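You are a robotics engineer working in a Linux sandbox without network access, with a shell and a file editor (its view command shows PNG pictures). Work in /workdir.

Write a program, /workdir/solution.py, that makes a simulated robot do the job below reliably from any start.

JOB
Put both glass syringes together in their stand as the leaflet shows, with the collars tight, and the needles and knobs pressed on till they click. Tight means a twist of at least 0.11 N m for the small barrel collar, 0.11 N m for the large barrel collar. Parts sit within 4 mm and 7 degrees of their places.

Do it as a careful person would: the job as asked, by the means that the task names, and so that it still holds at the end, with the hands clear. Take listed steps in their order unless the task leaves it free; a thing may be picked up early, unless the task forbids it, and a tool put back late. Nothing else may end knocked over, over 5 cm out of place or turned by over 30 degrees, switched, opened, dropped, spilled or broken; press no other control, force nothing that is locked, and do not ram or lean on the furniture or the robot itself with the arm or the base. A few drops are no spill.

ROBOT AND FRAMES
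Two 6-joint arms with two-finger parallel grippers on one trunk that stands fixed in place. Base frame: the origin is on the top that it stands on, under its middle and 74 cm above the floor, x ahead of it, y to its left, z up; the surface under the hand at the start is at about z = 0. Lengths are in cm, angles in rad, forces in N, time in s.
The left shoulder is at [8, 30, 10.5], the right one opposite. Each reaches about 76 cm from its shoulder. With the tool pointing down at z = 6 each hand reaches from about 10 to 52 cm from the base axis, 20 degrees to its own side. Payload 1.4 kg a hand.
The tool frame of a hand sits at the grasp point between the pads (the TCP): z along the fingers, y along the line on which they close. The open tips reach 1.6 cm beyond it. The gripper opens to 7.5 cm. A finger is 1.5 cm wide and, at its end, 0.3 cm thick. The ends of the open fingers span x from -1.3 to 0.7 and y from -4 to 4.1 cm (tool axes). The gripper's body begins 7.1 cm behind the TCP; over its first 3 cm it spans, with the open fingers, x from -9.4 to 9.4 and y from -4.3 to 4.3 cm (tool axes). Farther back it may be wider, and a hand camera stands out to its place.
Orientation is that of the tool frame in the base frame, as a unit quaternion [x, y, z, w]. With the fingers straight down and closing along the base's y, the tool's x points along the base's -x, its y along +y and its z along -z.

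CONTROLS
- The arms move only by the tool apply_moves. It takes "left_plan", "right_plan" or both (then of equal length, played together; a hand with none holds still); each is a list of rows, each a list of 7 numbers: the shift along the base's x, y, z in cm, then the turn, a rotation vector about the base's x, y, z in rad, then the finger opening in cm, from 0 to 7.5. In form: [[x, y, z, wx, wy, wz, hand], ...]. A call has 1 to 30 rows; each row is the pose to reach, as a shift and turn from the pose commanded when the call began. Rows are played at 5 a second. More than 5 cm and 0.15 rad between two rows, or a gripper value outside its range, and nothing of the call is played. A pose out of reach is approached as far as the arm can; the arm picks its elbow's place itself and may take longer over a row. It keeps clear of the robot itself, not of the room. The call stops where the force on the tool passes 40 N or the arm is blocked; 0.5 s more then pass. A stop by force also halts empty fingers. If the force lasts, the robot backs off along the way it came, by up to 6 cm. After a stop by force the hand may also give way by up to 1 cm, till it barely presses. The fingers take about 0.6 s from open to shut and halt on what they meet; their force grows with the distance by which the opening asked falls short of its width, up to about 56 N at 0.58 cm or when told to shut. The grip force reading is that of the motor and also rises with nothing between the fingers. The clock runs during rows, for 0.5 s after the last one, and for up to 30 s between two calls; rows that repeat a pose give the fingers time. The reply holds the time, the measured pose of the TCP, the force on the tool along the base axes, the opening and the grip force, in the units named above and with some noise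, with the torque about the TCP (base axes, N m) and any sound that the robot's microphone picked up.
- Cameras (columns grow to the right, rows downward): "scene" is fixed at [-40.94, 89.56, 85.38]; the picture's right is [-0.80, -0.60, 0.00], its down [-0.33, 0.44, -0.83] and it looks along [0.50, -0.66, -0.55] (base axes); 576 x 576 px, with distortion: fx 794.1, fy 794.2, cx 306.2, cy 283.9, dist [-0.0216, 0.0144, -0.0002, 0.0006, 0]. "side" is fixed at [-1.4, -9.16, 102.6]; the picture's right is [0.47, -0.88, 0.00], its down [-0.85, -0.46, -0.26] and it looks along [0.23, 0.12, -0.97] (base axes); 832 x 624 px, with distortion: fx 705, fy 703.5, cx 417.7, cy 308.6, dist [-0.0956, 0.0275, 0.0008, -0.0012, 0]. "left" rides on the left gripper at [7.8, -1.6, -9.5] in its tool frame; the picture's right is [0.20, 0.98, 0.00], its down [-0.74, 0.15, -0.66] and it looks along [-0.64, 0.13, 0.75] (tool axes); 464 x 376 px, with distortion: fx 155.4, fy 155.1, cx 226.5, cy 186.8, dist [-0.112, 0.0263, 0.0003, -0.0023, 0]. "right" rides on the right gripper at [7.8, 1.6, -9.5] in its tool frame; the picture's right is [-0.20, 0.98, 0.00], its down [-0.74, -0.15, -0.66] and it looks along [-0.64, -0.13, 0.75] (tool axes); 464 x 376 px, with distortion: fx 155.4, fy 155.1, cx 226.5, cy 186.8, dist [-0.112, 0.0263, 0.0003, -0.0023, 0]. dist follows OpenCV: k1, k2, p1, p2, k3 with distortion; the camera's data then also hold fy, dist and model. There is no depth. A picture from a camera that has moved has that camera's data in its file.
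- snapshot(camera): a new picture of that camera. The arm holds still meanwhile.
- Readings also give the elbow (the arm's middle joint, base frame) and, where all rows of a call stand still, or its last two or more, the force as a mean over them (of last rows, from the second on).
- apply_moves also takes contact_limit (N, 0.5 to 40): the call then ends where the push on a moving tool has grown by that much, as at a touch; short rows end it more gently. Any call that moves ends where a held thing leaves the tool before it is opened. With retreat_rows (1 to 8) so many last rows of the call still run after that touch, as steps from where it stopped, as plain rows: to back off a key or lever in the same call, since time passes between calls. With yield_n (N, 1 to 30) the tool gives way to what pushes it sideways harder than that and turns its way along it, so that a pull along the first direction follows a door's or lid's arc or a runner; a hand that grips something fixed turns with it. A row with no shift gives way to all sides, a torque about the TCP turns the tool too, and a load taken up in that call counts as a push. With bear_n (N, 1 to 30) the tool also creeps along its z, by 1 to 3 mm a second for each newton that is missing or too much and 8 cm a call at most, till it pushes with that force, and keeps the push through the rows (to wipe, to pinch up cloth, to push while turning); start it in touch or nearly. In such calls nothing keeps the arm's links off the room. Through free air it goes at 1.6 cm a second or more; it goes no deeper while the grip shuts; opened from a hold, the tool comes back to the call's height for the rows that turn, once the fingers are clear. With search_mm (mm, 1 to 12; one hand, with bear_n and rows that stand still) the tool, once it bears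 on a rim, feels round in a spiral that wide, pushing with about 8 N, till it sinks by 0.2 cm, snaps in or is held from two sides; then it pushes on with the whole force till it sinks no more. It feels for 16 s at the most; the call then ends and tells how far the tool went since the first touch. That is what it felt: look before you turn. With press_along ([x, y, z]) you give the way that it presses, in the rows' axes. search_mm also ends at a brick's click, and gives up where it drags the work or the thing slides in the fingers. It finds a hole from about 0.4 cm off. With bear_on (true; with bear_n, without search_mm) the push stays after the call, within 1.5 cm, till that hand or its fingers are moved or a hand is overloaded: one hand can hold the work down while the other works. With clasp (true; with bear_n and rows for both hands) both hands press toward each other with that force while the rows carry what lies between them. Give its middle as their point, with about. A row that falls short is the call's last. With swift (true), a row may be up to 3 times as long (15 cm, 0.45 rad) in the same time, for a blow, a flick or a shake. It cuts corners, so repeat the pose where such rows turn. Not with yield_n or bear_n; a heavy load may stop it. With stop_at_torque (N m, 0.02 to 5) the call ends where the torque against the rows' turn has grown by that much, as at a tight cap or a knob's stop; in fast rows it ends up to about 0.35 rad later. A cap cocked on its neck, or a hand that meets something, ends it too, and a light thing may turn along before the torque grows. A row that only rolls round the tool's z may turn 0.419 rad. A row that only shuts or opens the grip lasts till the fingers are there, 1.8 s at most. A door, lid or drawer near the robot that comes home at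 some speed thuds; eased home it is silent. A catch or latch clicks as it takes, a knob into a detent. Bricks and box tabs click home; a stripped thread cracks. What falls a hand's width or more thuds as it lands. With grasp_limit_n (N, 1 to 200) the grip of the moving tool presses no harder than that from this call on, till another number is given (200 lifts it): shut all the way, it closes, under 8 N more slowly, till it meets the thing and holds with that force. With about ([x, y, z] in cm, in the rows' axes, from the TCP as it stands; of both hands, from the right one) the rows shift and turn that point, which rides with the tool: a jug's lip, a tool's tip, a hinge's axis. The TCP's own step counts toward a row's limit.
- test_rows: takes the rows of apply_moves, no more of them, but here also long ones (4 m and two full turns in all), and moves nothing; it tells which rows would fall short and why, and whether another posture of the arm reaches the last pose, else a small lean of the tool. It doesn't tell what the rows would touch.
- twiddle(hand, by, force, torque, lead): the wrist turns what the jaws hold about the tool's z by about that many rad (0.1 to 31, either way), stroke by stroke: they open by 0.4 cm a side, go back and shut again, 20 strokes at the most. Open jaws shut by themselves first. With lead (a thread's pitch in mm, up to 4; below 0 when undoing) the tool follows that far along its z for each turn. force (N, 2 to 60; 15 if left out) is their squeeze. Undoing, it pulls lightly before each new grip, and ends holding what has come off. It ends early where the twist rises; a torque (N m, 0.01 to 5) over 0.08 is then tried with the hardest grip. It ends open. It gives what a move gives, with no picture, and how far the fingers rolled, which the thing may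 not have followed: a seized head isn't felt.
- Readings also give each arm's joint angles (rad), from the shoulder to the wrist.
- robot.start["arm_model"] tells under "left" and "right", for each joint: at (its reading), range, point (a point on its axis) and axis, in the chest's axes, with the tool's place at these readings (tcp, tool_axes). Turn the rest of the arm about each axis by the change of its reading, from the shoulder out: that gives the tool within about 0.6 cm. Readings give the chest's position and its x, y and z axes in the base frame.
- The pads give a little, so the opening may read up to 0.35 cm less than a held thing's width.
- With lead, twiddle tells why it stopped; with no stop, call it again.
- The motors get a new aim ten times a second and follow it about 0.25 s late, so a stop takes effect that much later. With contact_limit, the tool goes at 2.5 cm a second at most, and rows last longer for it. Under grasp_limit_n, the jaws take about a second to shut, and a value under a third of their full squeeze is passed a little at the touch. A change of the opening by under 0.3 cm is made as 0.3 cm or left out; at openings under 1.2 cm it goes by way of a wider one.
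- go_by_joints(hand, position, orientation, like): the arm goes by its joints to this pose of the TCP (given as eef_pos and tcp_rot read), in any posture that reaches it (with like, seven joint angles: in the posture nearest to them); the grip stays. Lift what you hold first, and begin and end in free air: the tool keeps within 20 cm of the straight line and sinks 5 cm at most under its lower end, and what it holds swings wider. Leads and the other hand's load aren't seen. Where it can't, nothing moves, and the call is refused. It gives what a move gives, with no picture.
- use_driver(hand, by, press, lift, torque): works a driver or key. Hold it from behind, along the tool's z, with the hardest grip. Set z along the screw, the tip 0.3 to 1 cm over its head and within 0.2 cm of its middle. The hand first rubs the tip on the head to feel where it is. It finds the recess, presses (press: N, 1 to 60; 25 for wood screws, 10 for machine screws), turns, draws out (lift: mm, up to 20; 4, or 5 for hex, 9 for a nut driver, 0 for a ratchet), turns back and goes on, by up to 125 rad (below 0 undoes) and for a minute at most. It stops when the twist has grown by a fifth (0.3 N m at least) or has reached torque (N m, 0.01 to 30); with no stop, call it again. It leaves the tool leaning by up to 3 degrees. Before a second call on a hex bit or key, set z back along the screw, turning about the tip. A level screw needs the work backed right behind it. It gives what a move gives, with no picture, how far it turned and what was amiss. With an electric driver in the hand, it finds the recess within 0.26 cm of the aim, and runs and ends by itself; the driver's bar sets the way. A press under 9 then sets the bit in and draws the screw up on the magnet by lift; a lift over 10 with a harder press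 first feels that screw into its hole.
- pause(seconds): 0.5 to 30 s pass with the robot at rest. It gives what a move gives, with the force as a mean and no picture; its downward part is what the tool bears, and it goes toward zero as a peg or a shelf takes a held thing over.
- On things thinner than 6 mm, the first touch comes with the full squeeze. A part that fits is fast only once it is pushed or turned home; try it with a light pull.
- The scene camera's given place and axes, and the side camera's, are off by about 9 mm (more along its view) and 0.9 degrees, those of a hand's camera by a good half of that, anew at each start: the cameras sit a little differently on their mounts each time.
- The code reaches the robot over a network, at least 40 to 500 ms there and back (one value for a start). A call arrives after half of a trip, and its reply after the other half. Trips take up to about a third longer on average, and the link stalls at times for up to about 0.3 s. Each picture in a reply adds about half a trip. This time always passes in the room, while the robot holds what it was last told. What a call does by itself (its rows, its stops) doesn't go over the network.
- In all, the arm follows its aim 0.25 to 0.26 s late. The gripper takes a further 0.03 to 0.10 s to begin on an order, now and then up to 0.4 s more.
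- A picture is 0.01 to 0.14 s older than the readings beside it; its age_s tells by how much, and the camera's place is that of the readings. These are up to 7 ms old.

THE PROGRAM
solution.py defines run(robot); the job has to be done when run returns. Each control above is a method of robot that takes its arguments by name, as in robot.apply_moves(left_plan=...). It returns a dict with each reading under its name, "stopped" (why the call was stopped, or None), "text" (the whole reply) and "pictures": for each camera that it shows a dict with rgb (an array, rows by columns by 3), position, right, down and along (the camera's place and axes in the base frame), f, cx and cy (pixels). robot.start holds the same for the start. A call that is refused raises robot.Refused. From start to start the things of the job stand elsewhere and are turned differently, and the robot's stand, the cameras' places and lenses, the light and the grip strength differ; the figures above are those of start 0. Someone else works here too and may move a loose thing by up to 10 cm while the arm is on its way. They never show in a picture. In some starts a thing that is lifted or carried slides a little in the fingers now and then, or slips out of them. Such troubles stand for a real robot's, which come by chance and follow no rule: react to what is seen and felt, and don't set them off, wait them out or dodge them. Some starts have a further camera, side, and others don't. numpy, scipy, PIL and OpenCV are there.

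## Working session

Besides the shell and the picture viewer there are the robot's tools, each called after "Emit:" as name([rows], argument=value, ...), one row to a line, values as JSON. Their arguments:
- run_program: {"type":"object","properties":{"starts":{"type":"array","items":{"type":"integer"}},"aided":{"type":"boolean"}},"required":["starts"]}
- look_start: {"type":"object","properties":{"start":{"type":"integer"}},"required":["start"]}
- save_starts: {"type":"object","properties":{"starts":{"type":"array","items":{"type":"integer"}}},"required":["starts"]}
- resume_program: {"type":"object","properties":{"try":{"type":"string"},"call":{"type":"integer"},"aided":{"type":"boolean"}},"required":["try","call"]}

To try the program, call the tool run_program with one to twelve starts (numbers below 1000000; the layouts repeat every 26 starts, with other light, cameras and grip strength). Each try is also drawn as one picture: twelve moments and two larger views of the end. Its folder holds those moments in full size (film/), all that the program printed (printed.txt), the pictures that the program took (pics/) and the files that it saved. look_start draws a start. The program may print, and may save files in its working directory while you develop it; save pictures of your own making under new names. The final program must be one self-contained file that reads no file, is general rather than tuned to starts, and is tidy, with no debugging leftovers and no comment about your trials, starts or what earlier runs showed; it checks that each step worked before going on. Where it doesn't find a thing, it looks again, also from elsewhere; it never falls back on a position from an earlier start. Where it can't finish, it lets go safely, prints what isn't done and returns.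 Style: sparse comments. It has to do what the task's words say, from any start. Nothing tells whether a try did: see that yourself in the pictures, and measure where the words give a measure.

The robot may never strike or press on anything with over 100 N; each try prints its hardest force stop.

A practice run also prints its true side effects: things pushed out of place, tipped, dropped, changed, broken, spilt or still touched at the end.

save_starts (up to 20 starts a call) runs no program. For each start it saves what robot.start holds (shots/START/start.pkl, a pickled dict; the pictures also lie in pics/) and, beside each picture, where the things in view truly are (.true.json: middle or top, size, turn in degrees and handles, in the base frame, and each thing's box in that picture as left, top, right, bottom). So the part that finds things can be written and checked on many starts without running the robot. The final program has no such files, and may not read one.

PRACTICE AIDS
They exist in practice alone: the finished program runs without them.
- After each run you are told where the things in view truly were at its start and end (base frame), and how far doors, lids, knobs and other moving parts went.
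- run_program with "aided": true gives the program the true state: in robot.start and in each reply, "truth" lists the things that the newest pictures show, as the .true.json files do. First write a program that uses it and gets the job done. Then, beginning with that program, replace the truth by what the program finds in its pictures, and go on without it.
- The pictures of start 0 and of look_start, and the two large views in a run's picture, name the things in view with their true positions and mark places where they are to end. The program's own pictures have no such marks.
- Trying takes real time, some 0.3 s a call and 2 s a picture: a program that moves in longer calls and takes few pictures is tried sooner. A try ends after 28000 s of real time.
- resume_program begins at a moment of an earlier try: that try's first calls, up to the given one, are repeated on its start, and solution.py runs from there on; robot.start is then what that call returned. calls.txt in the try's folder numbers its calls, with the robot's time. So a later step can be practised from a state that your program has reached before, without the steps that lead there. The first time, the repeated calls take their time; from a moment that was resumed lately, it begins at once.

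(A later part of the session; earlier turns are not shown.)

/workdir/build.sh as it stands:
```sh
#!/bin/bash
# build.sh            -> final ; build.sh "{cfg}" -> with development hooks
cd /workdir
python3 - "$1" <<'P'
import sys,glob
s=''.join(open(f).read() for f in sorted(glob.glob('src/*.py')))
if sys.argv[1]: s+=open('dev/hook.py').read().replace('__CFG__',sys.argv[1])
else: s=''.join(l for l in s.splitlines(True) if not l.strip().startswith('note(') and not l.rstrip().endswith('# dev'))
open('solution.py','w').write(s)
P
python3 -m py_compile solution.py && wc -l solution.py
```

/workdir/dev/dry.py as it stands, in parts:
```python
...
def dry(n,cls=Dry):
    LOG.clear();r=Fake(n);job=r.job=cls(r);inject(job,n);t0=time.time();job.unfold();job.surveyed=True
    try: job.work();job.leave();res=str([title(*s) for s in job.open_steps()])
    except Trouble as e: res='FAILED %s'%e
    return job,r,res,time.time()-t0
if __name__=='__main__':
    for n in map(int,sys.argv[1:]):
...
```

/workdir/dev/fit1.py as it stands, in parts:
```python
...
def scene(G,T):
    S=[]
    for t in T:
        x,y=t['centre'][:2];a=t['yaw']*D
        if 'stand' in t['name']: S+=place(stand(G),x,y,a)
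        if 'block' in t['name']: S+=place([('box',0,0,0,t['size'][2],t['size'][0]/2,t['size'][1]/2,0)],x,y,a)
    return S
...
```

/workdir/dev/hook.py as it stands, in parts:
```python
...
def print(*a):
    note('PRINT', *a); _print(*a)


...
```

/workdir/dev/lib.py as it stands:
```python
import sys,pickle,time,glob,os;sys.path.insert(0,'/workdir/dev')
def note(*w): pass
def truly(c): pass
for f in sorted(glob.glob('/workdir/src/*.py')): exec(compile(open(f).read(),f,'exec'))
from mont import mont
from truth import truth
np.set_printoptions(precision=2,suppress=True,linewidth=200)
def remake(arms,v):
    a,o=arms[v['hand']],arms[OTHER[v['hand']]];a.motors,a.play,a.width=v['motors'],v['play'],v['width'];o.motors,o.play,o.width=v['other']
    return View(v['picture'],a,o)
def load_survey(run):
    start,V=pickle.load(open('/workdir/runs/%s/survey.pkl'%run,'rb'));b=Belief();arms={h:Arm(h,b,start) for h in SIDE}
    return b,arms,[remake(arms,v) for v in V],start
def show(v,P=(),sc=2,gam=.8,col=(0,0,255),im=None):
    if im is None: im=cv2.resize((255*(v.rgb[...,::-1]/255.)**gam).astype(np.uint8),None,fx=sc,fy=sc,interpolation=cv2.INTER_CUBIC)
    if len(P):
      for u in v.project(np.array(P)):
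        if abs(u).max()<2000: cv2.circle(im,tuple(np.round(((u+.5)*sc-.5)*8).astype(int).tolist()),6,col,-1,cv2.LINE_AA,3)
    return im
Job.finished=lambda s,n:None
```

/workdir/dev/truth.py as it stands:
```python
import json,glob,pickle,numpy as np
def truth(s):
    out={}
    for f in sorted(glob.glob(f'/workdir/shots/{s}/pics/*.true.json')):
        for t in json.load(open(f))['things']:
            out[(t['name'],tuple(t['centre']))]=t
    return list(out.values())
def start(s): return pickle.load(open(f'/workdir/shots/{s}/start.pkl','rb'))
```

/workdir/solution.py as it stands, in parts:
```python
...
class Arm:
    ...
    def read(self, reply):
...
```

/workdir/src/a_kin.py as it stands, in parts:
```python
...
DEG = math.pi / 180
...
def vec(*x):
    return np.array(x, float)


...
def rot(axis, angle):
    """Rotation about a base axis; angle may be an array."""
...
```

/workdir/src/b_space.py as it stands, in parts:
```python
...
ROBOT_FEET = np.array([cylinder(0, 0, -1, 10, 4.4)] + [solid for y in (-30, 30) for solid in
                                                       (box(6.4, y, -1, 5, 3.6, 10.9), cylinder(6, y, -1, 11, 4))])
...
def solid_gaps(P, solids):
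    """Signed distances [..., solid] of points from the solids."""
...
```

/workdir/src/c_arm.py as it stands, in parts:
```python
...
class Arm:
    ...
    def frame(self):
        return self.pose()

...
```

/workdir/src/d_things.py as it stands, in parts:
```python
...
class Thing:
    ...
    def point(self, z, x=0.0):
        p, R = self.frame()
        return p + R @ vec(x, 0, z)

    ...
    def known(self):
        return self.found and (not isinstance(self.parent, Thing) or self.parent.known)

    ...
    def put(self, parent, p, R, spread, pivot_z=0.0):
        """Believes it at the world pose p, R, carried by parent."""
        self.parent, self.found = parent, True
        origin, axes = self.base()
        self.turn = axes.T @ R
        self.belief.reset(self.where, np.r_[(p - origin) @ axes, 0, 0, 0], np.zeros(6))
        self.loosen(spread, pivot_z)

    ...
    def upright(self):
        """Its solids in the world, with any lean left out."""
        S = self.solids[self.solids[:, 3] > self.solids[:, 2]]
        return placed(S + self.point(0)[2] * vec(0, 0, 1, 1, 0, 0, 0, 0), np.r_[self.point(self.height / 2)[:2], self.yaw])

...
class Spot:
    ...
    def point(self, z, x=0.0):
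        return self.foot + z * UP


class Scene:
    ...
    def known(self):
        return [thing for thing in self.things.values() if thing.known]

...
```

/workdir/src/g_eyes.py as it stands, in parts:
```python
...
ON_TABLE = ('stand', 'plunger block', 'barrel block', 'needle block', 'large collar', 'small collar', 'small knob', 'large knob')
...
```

```bash
cd /workdir/dev; cat > fuzz.py <<'E'
# planners on shuffled layouts
from dry import *
import dry as D
_inject=D.inject
def shuffled(seed):
    def inject(job,n,rng=None):
        _inject(job,n); sc=job.scene; rng=np.random.default_rng(seed); leaf=sc['leaflet']
        for name in ON_TABLE:
            th=sc[name]; p0,y0=th.point(0),th.yaw
            for _ in range(60):
                far=rng.uniform(0,10 if rng.random()<.3 else 4); a=rng.uniform(0,7)
                p=p0+far*vec(math.cos(a),math.sin(a),0); yaw=rng.uniform(0,7) if name=='stand' else y0+rng.uniform(-.3,.3)
                th.put(None,p,rot(2,yaw),np.zeros(6))
                _,_,_,_,hx,hy,r,_=th.opaque[0]
                P=np.array([th.frame()[0]+th.frame()[1]@vec(x,y,.5) for x in np.linspace(-hx,hx,12) for y in np.linspace(-hy,hy,5)])
                S=np.vstack([t.upright()[:1] for t in sc.known() if t.parent is None and t is not th]+[ROBOT_FEET])
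                if solid_gaps(P,S).min()-r>2.5 and P[:,0].min()>4 and P[:,1].min()-r>sc.wall+2: break
            else: th.put(None,p0,rot(2,y0),np.zeros(6))
    return inject
if __name__=='__main__':
    for seed in range(int(sys.argv[1]),int(sys.argv[2])):
        D.inject=shuffled(seed); out=[]
        lib.print=lambda *a: out.append(' '.join(map(str,a)))
        try: job,r,res,dt=dry(seed%26)
        except Exception as e: print(seed,'CRASH',repr(e),flush=True); continue
        st=job.scene['stand']
        print(seed,res[:40],'calls',r.calls,'stand',st.point(0)[:2].round(),round(st.yaw/DEG),collections.Counter(out).most_common(3),flush=True)
E
OMP_NUM_THREADS=1 nohup python3 fuzz.py 0 104 > /tmp/fz1.txt 2>&1 &
cd ..; ./build.sh "dict(guard=9000,resume='/workdir/runs/033_start90/ck0183.pkl',until='seat barrel (small)',do='b=job.scene[\"small barrel\"]; b.home,b.home_x,b.home_z=job.scene[\"needle block\"],-3.0,.6+NEEDLE_OUT; job.work()')"
```

```text
2304 solution.py
```

Emit:
resume_program(try="033_start90", call=183, aided=true)

```text
start 90: the program ran to its end; ended at 326 s after 84 calls; force stops 0; side effects: none; picture: runs/034_start90/film.png
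truly, at the start (base frame, cm): syringe stand middle [35.3, 3.2, 5.9], turned 178.0 degrees; small syringe barrel middle [41.0, 23.9, 4.1], turned -115.0 degrees; small syringe plunger middle [36.9, -20.3, 5.2], turned -82.0 degrees; large syringe barrel middle [36.7, 14.8, 4.7], turned -115.0 degrees; large syringe plunger middle [38.3, -30.2, 5.8], turned -82.0 degrees; capped syringe needle middle [14.8, 11.8, 3.8], turned -55.0 degrees; small barrel collar middle [27.7, -16.1, 0.7], turned -116.0 degrees; thumb knob middle [50.0, -41.5, 0.8], turned -68.0 degrees; capped syringe needle middle [18.2, 6.9, 3.8], turned -55.0 degrees; large barrel collar middle [24.8, -27.8, 0.7], turned -115.0 degrees; thumb knob middle [38.3, -41.4, 0.8], turned -46.0 degrees; plunger block middle [37.6, -25.2, 0.8], turned -82.0 degrees; barrel block middle [38.9, 19.4, 1.7], turned -115.0 degrees; needle block middle [16.5, 9.3, 2.2], turned -55.0 degrees; leaflet middle [60.4, -0.3, 13.3], turned -88.0 degrees
truly, at the end (base frame, cm): syringe stand middle [35.3, 3.2, 5.9], turned 178.0 degrees; small syringe barrel middle [40.4, 3.0, 12.3], turned -99.0 degrees; small syringe plunger middle [36.9, -20.3, 5.2], turned -82.0 degrees; large syringe barrel middle [30.3, 3.4, 12.9], turned -138.0 degrees; large syringe plunger middle [38.3, -30.2, 5.8], turned -82.0 degrees; capped syringe needle middle [40.4, 3.0, 6.1], turned -45.0 degrees; small barrel collar middle [27.7, -16.1, 0.7], turned -116.0 degrees; thumb knob middle [50.0, -41.5, 0.8], turned -68.0 degrees; capped syringe needle middle [18.2, 6.8, 3.8], turned -54.0 degrees; large barrel collar middle [24.8, -27.8, 0.7], turned -115.0 degrees; thumb knob middle [38.3, -41.4, 0.8], turned -46.0 degrees; leaflet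 middle [60.4, -0.3, 13.3], turned -88.0 degrees; barrel block middle [38.8, 19.4, 1.7], turned -115.0 degrees; plunger block middle [37.6, -25.2, 0.8], turned -82.0 degrees; needle block middle [16.5, 9.2, 2.2], turned -54.0 degrees
done 1 ['seat barrel (small)'] calls 267 real 96
```

```bash
cd /workdir; cut -c1-210 runs/034_start90/log.txt; cat /tmp/fz1.txt | cut -c1-220
```

```text
[183 0s] plan small barrel right 0.97 [[34.48 75.00]]
[185 241s]    held [15.94 13.61 -9.03 -16.24 -42.64 12.66]
[185 241s]    see right nblo 0.64/92 [-0. 0. 0.] | sbar 0.56/136 [0. -0.  0.1]t178 | snee 0.66/51 [0. 0.1 0. ] | lbar 0.70/40 [0. -0.1 0.1] | lnee 0.65/24 [-0. -0. -0.1]
[186 245s]    watchers 2
[188 245s]    held [32.00 27.48 -26.25 -26.86 -53.77 26.15]
[188 245s]    see left sbar 0.66/67 [0.1 -0.  0.1]t178 | snee 0.75/43 [0. 0.2 0. ]
[188 245s]    see right nblo 0.62/92 [-0. -0. 0.] | sbar 0.53/136 [0.1 -0.  0.1]t178 | snee 0.65/51 [0. 0.2 0. ] | lbar 0.67/40 [0. -0.1 0.1] | lnee 0.66/24 [-0. -0. -0.1]
[191 248s]    glide miss [-0.01  0.   -0.01] [ 0.01 -0.05  0.12] lag [-0.02  0.02 -0.05]
[196 252s]    lower -0.05/0.00(-2;0.05) 0.14/0.01(-2;0.05) 0.19/0.16(0;0.02) 0.35/0.20(-1;0.01) 0.53/0.22(1;0.02)
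[203 257s]    lower 1.09/-0.06(-2;0.05) 1.44/0.09(-1;0.09) 1.78/0.25(1;0.04) 2.25/0.28(1;0.04) 2.85/0.19(0;0.02) 3.36/0.18(0;0.02) 3.61/0.17(1;0.03)
[206 260s]    lower 3.77/0.09(-3;0.07) 3.80/0.33(3;0.09) 3.82/0.56(0;0.06)
[210 264s] plan small barrel left 2.41 [[42.00 -52.50] [42.00 -37.50]]
[214 274s]    see left nblo 0.65/69 [-0.1 0.  0. ] | sbar 0.74/183 [-0.  0.1 0.1]t178 | snee 0.74/14 [0. 0. -0.] | lnee 0.65/24 [-0.1 0. -0.1]
[216 275s]    see left nblo 0.67/88 [-0.1 0.  0. ] | sbar 0.73/195 [-0.  0.1 0.1]t178 | snee 0.77/18 [-0. -0. -0.1] | lnee 0.66/24 [-0.1 0. -0. ]
[223 282s]    glide miss [ 0.04 -0.03 -0.  ] [-0.31  0.14  0.25] lag [ 0.   -0.05 -0.22]
[225 284s]    width 1.89
[234 295s]    held [41.30 37.11 10.25 4.81 -10.14 35.77]
[234 295s]    see left sbar 0.74/142 [-0. -0.1 0.1]t179 | snee 0.65/57 [0. -0.1 -0.1]t179
[235 299s]    watchers 2
[237 299s]    held [48.45 44.59 7.79 -13.26 -31.82 44.27]
[237 299s]    see right ssta 0.68/119 [-0.1 -0.1 0. ] | sbar 0.59/65 [-0. -0.1 -0. ]t179 | snee 0.63/59 [0. -0.2 -0.1]t179
[237 299s]    see left sbar 0.70/141 [-0. -0.1 -0. ]t179 | snee 0.63/57 [0. -0.2 -0.1]t179
[244 306s]    glide miss [ 0.03 -0.01 -0.06] [ 0.26 -0.14  0.18] lag [ 0.18  0.03 -0.17]
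[248 310s]    lower -0.26/0.16(-3;0.14) -0.21/0.31(0;0.09) 0.21/0.09(1;0.07) 0.60/-0.10(2;0.06)
[252 313s]    glide miss [-0.   -0.01  0.01] [ 0.01  0.04 -0.13] lag [-0.09  0.07  0.19]
[256 316s]    lower -0.21/0.17(2;0.01) 0.20/-0.04(1;0.04) 0.35/0.01(1;0.03) 0.51/0.05(-1;0.01)
[259 319s]    lower 1.04/-0.03(1;0.02) 1.58/-0.07(2;0.01) 1.99/-0.06(2;0.06)
[262 321s]    lower 2.14/0.10(2;0.05) 2.18/0.31(0;0.06) 2.18/0.56(3;0.05)
[267 326s]    see left ssta 0.64/226 [-0.1 -0.1 0. ] | sbar 0.71/92 [-0.1 -0.1 0. ] | lbar 0.55/42 [-0.1 -0.1 0.1]
[267 326s] === DONE seat barrel (small)
[267 326s] PRINT done 1 [seat barrel (small)] calls 267 real 96
0 [] calls 428 stand [11. 13.] 177 []
1 [] calls 425 stand [ 37. -12.] -144 []
2 [] calls 447 stand [19. -8.] -5 []
3 [] calls 451 stand [ 29. -19.] 64 []
4 [] calls 431 stand [31. -2.] -169 []
5 [] calls 448 stand [ 27. -15.] -21 []
6 [] calls 435 stand [25. 17.] -107 []
7 [] calls 432 stand [24.  1.] -31 []
8 [] calls 432 stand [32.  5.] 8 []
9 [] calls 434 stand [35. 13.] 26 []
10 [] calls 452 stand [38. 15.] 60 []
11 [] calls 432 stand [26.  8.] 12 []
12 [] calls 430 stand [34. -6.] -10 []
13 [] calls 428 stand [29. -1.] -160 []
14 [] calls 429 stand [37. -1.] -15 []
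15 [] calls 434 stand [30. 14.] 18 []
16 [] calls 431 stand [18.  7.] -17 []
17 [] calls 451 stand [37. -2.] 148 []
18 [] calls 434 stand [33.  7.] -7 []
19 [] calls 469 stand [24. -9.] -111 []
20 [] calls 427 stand [ 36. -12.] 36 []
21 [] calls 454 stand [31. 13.] 45 []
22 [] calls 434 stand [43. 17.] -98 []
23 [] calls 433 stand [26.  6.] 140 []
24 [] calls 430 stand [39.  3.] -4 []
25 [] calls 434 stand [35.  3.] 8 []
26 [] calls 425 stand [11. 13.] 177 []
27 [] calls 431 stand [ 38. -11.] 130 []
28 [] calls 447 stand [17. -8.] -28 []
29 [] calls 431 stand [ 29. -21.] 106 []
30 [] calls 430 stand [26.  1.] 44 []
31 [] calls 442 stand [ 23. -15.] -170 []
32 [] calls 434 stand [23. 18.] 94 []
33 [] calls 436 stand [23.  1.] 102 []
34 [] calls 431 stand [30.  3.] 6 []
35 [] calls 435 stand [40. 13.] 58 []
36 [] calls 453 stand [38. 19.] 112 []
37 [] calls 433 stand [30. 14.] 26 []
38 [] calls 431 stand [36.  3.] 5 []
39 [] calls 433 stand [29.  2.] -167 []
40 [] calls 450 stand [34. -1.] -142 []
41 [] calls 434 stand [34. 14.] -28 []
42 [] calls 432 stand [19.  7.] -2 []
43 [] calls 449 stand [38. -1.] -23 []
44 [] calls 436 stand [36.  6.] -105 []
45 [] calls 450 stand [22. -9.] -23 []
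46 [] calls 430 stand [ 36. -12.] -111 []
47 [] calls 453 stand [32. 12.] 42 []
48 [] calls 435 stand [38. 17.] 52 []
49 [] calls 432 stand [23.  3.] 10 []
50 [] calls 432 stand [38.  2.] 148 []
51 [] calls 436 stand [37.  6.] -127 []
52 [] calls 433 stand [21. 13.] -170 []
53 [] calls 429 stand [32. -6.] 14 []
54 [] calls 447 stand [19. -9.] 177 []
55 [] calls 427 stand [ 34. -21.] 20 []
56 [] calls 433 stand [32. -2.] 162 []
57 [] calls 449 stand [ 25. -16.] 136 []
58 [] calls 435 stand [22. 21.] 84 []
59 [] calls 433 stand [23.  3.] 151 []
60 [] calls 430 stand [33.  3.] 8 []
61 [] calls 447 stand [39. 11.] -76 []
62 [] calls 453 stand [40. 14.] 115 []
63 [] calls 434 stand [25. 11.] -164 []
64 [] calls 430 stand [35.  3.] -14 []
65 [] calls 428 stand [28.  2.] 17 []
66 [] calls 431 stand [36. -3.] -163 []
67 [] calls 436 stand [32. 12.] 119 []
68 [] calls 432 stand [17.  5.] 9 []
69 [] calls 446 stand [35. -3.] 175 []
70 [] calls 435 stand [35.  6.] -96 []
71 [] calls 470 stand [23. -7.] 81 []
72 [] calls 431 stand [ 36. -12.] 46 []
73 [] calls 451 stand [35. 12.] 30 []
74 [] calls 433 stand [38. 21.] 168 []
75 [] calls 434 stand [26.  5.] -40 []
76 [] calls 430 stand [38.  3.] 1 []
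77 [] calls 435 stand [35.  4.] 36 []
78 [] calls 427 stand [11. 13.] 177 []
79 [] calls 427 stand [ 37. -11.] 14 []
80 [] calls 447 stand [17. -9.] 2 []
81 [] calls 430 stand [ 34. -17.] -6 []
82 [] calls 432 stand [29. -2.] -161 []
83 [] calls 442 stand [ 24. -15.] 163 []
84 [] calls 432 stand [20. 20.] 103 []
85 [] calls 432 stand [21.  4.] -94 []
86 [] calls 427 stand [33.  5.] 6 []
87 [] calls 451 stand [40. 14.] -77 []
88 [] calls 453 stand [38. 16.] 126 []
89 [] calls 432 stand [30. 10.] 8 []
90 [] calls 430 stand [35.  3.] -16 []
91 [] calls 422 stand [30. -0.] -140 []
92 [] calls 433 stand [37.  1.] 45 []
93 [] calls 433 stand [30. 12.] 174 []
94 [] calls 433 stand [17.  7.] 139 []
95 [] calls 450 stand [38.  2.] 153 []
96 [] calls 436 stand [36.  6.] 79 []
97 [] calls 448 stand [21. -8.] 32 []
98 [] calls 426 stand [35. -9.] 18 []
99 [] calls 451 stand [33. 11.] 30 []
100 [] calls 433 stand [38. 18.] 129 []
101 [] calls 432 stand [27.  5.] 92 []
102 [] calls 431 stand [37.  2.] -178 []
103 [] calls 433 stand [34.  6.] -15 []
```

```bash
cd /workdir && ./build.sh && wc -l solution.py && python3 -c "import ast;ast.parse(open('solution.py').read())" && grep -n "dev\b\|note(\|pickle\|open(" solution.py | head
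```

```text
2153 solution.py
2153 solution.py
```

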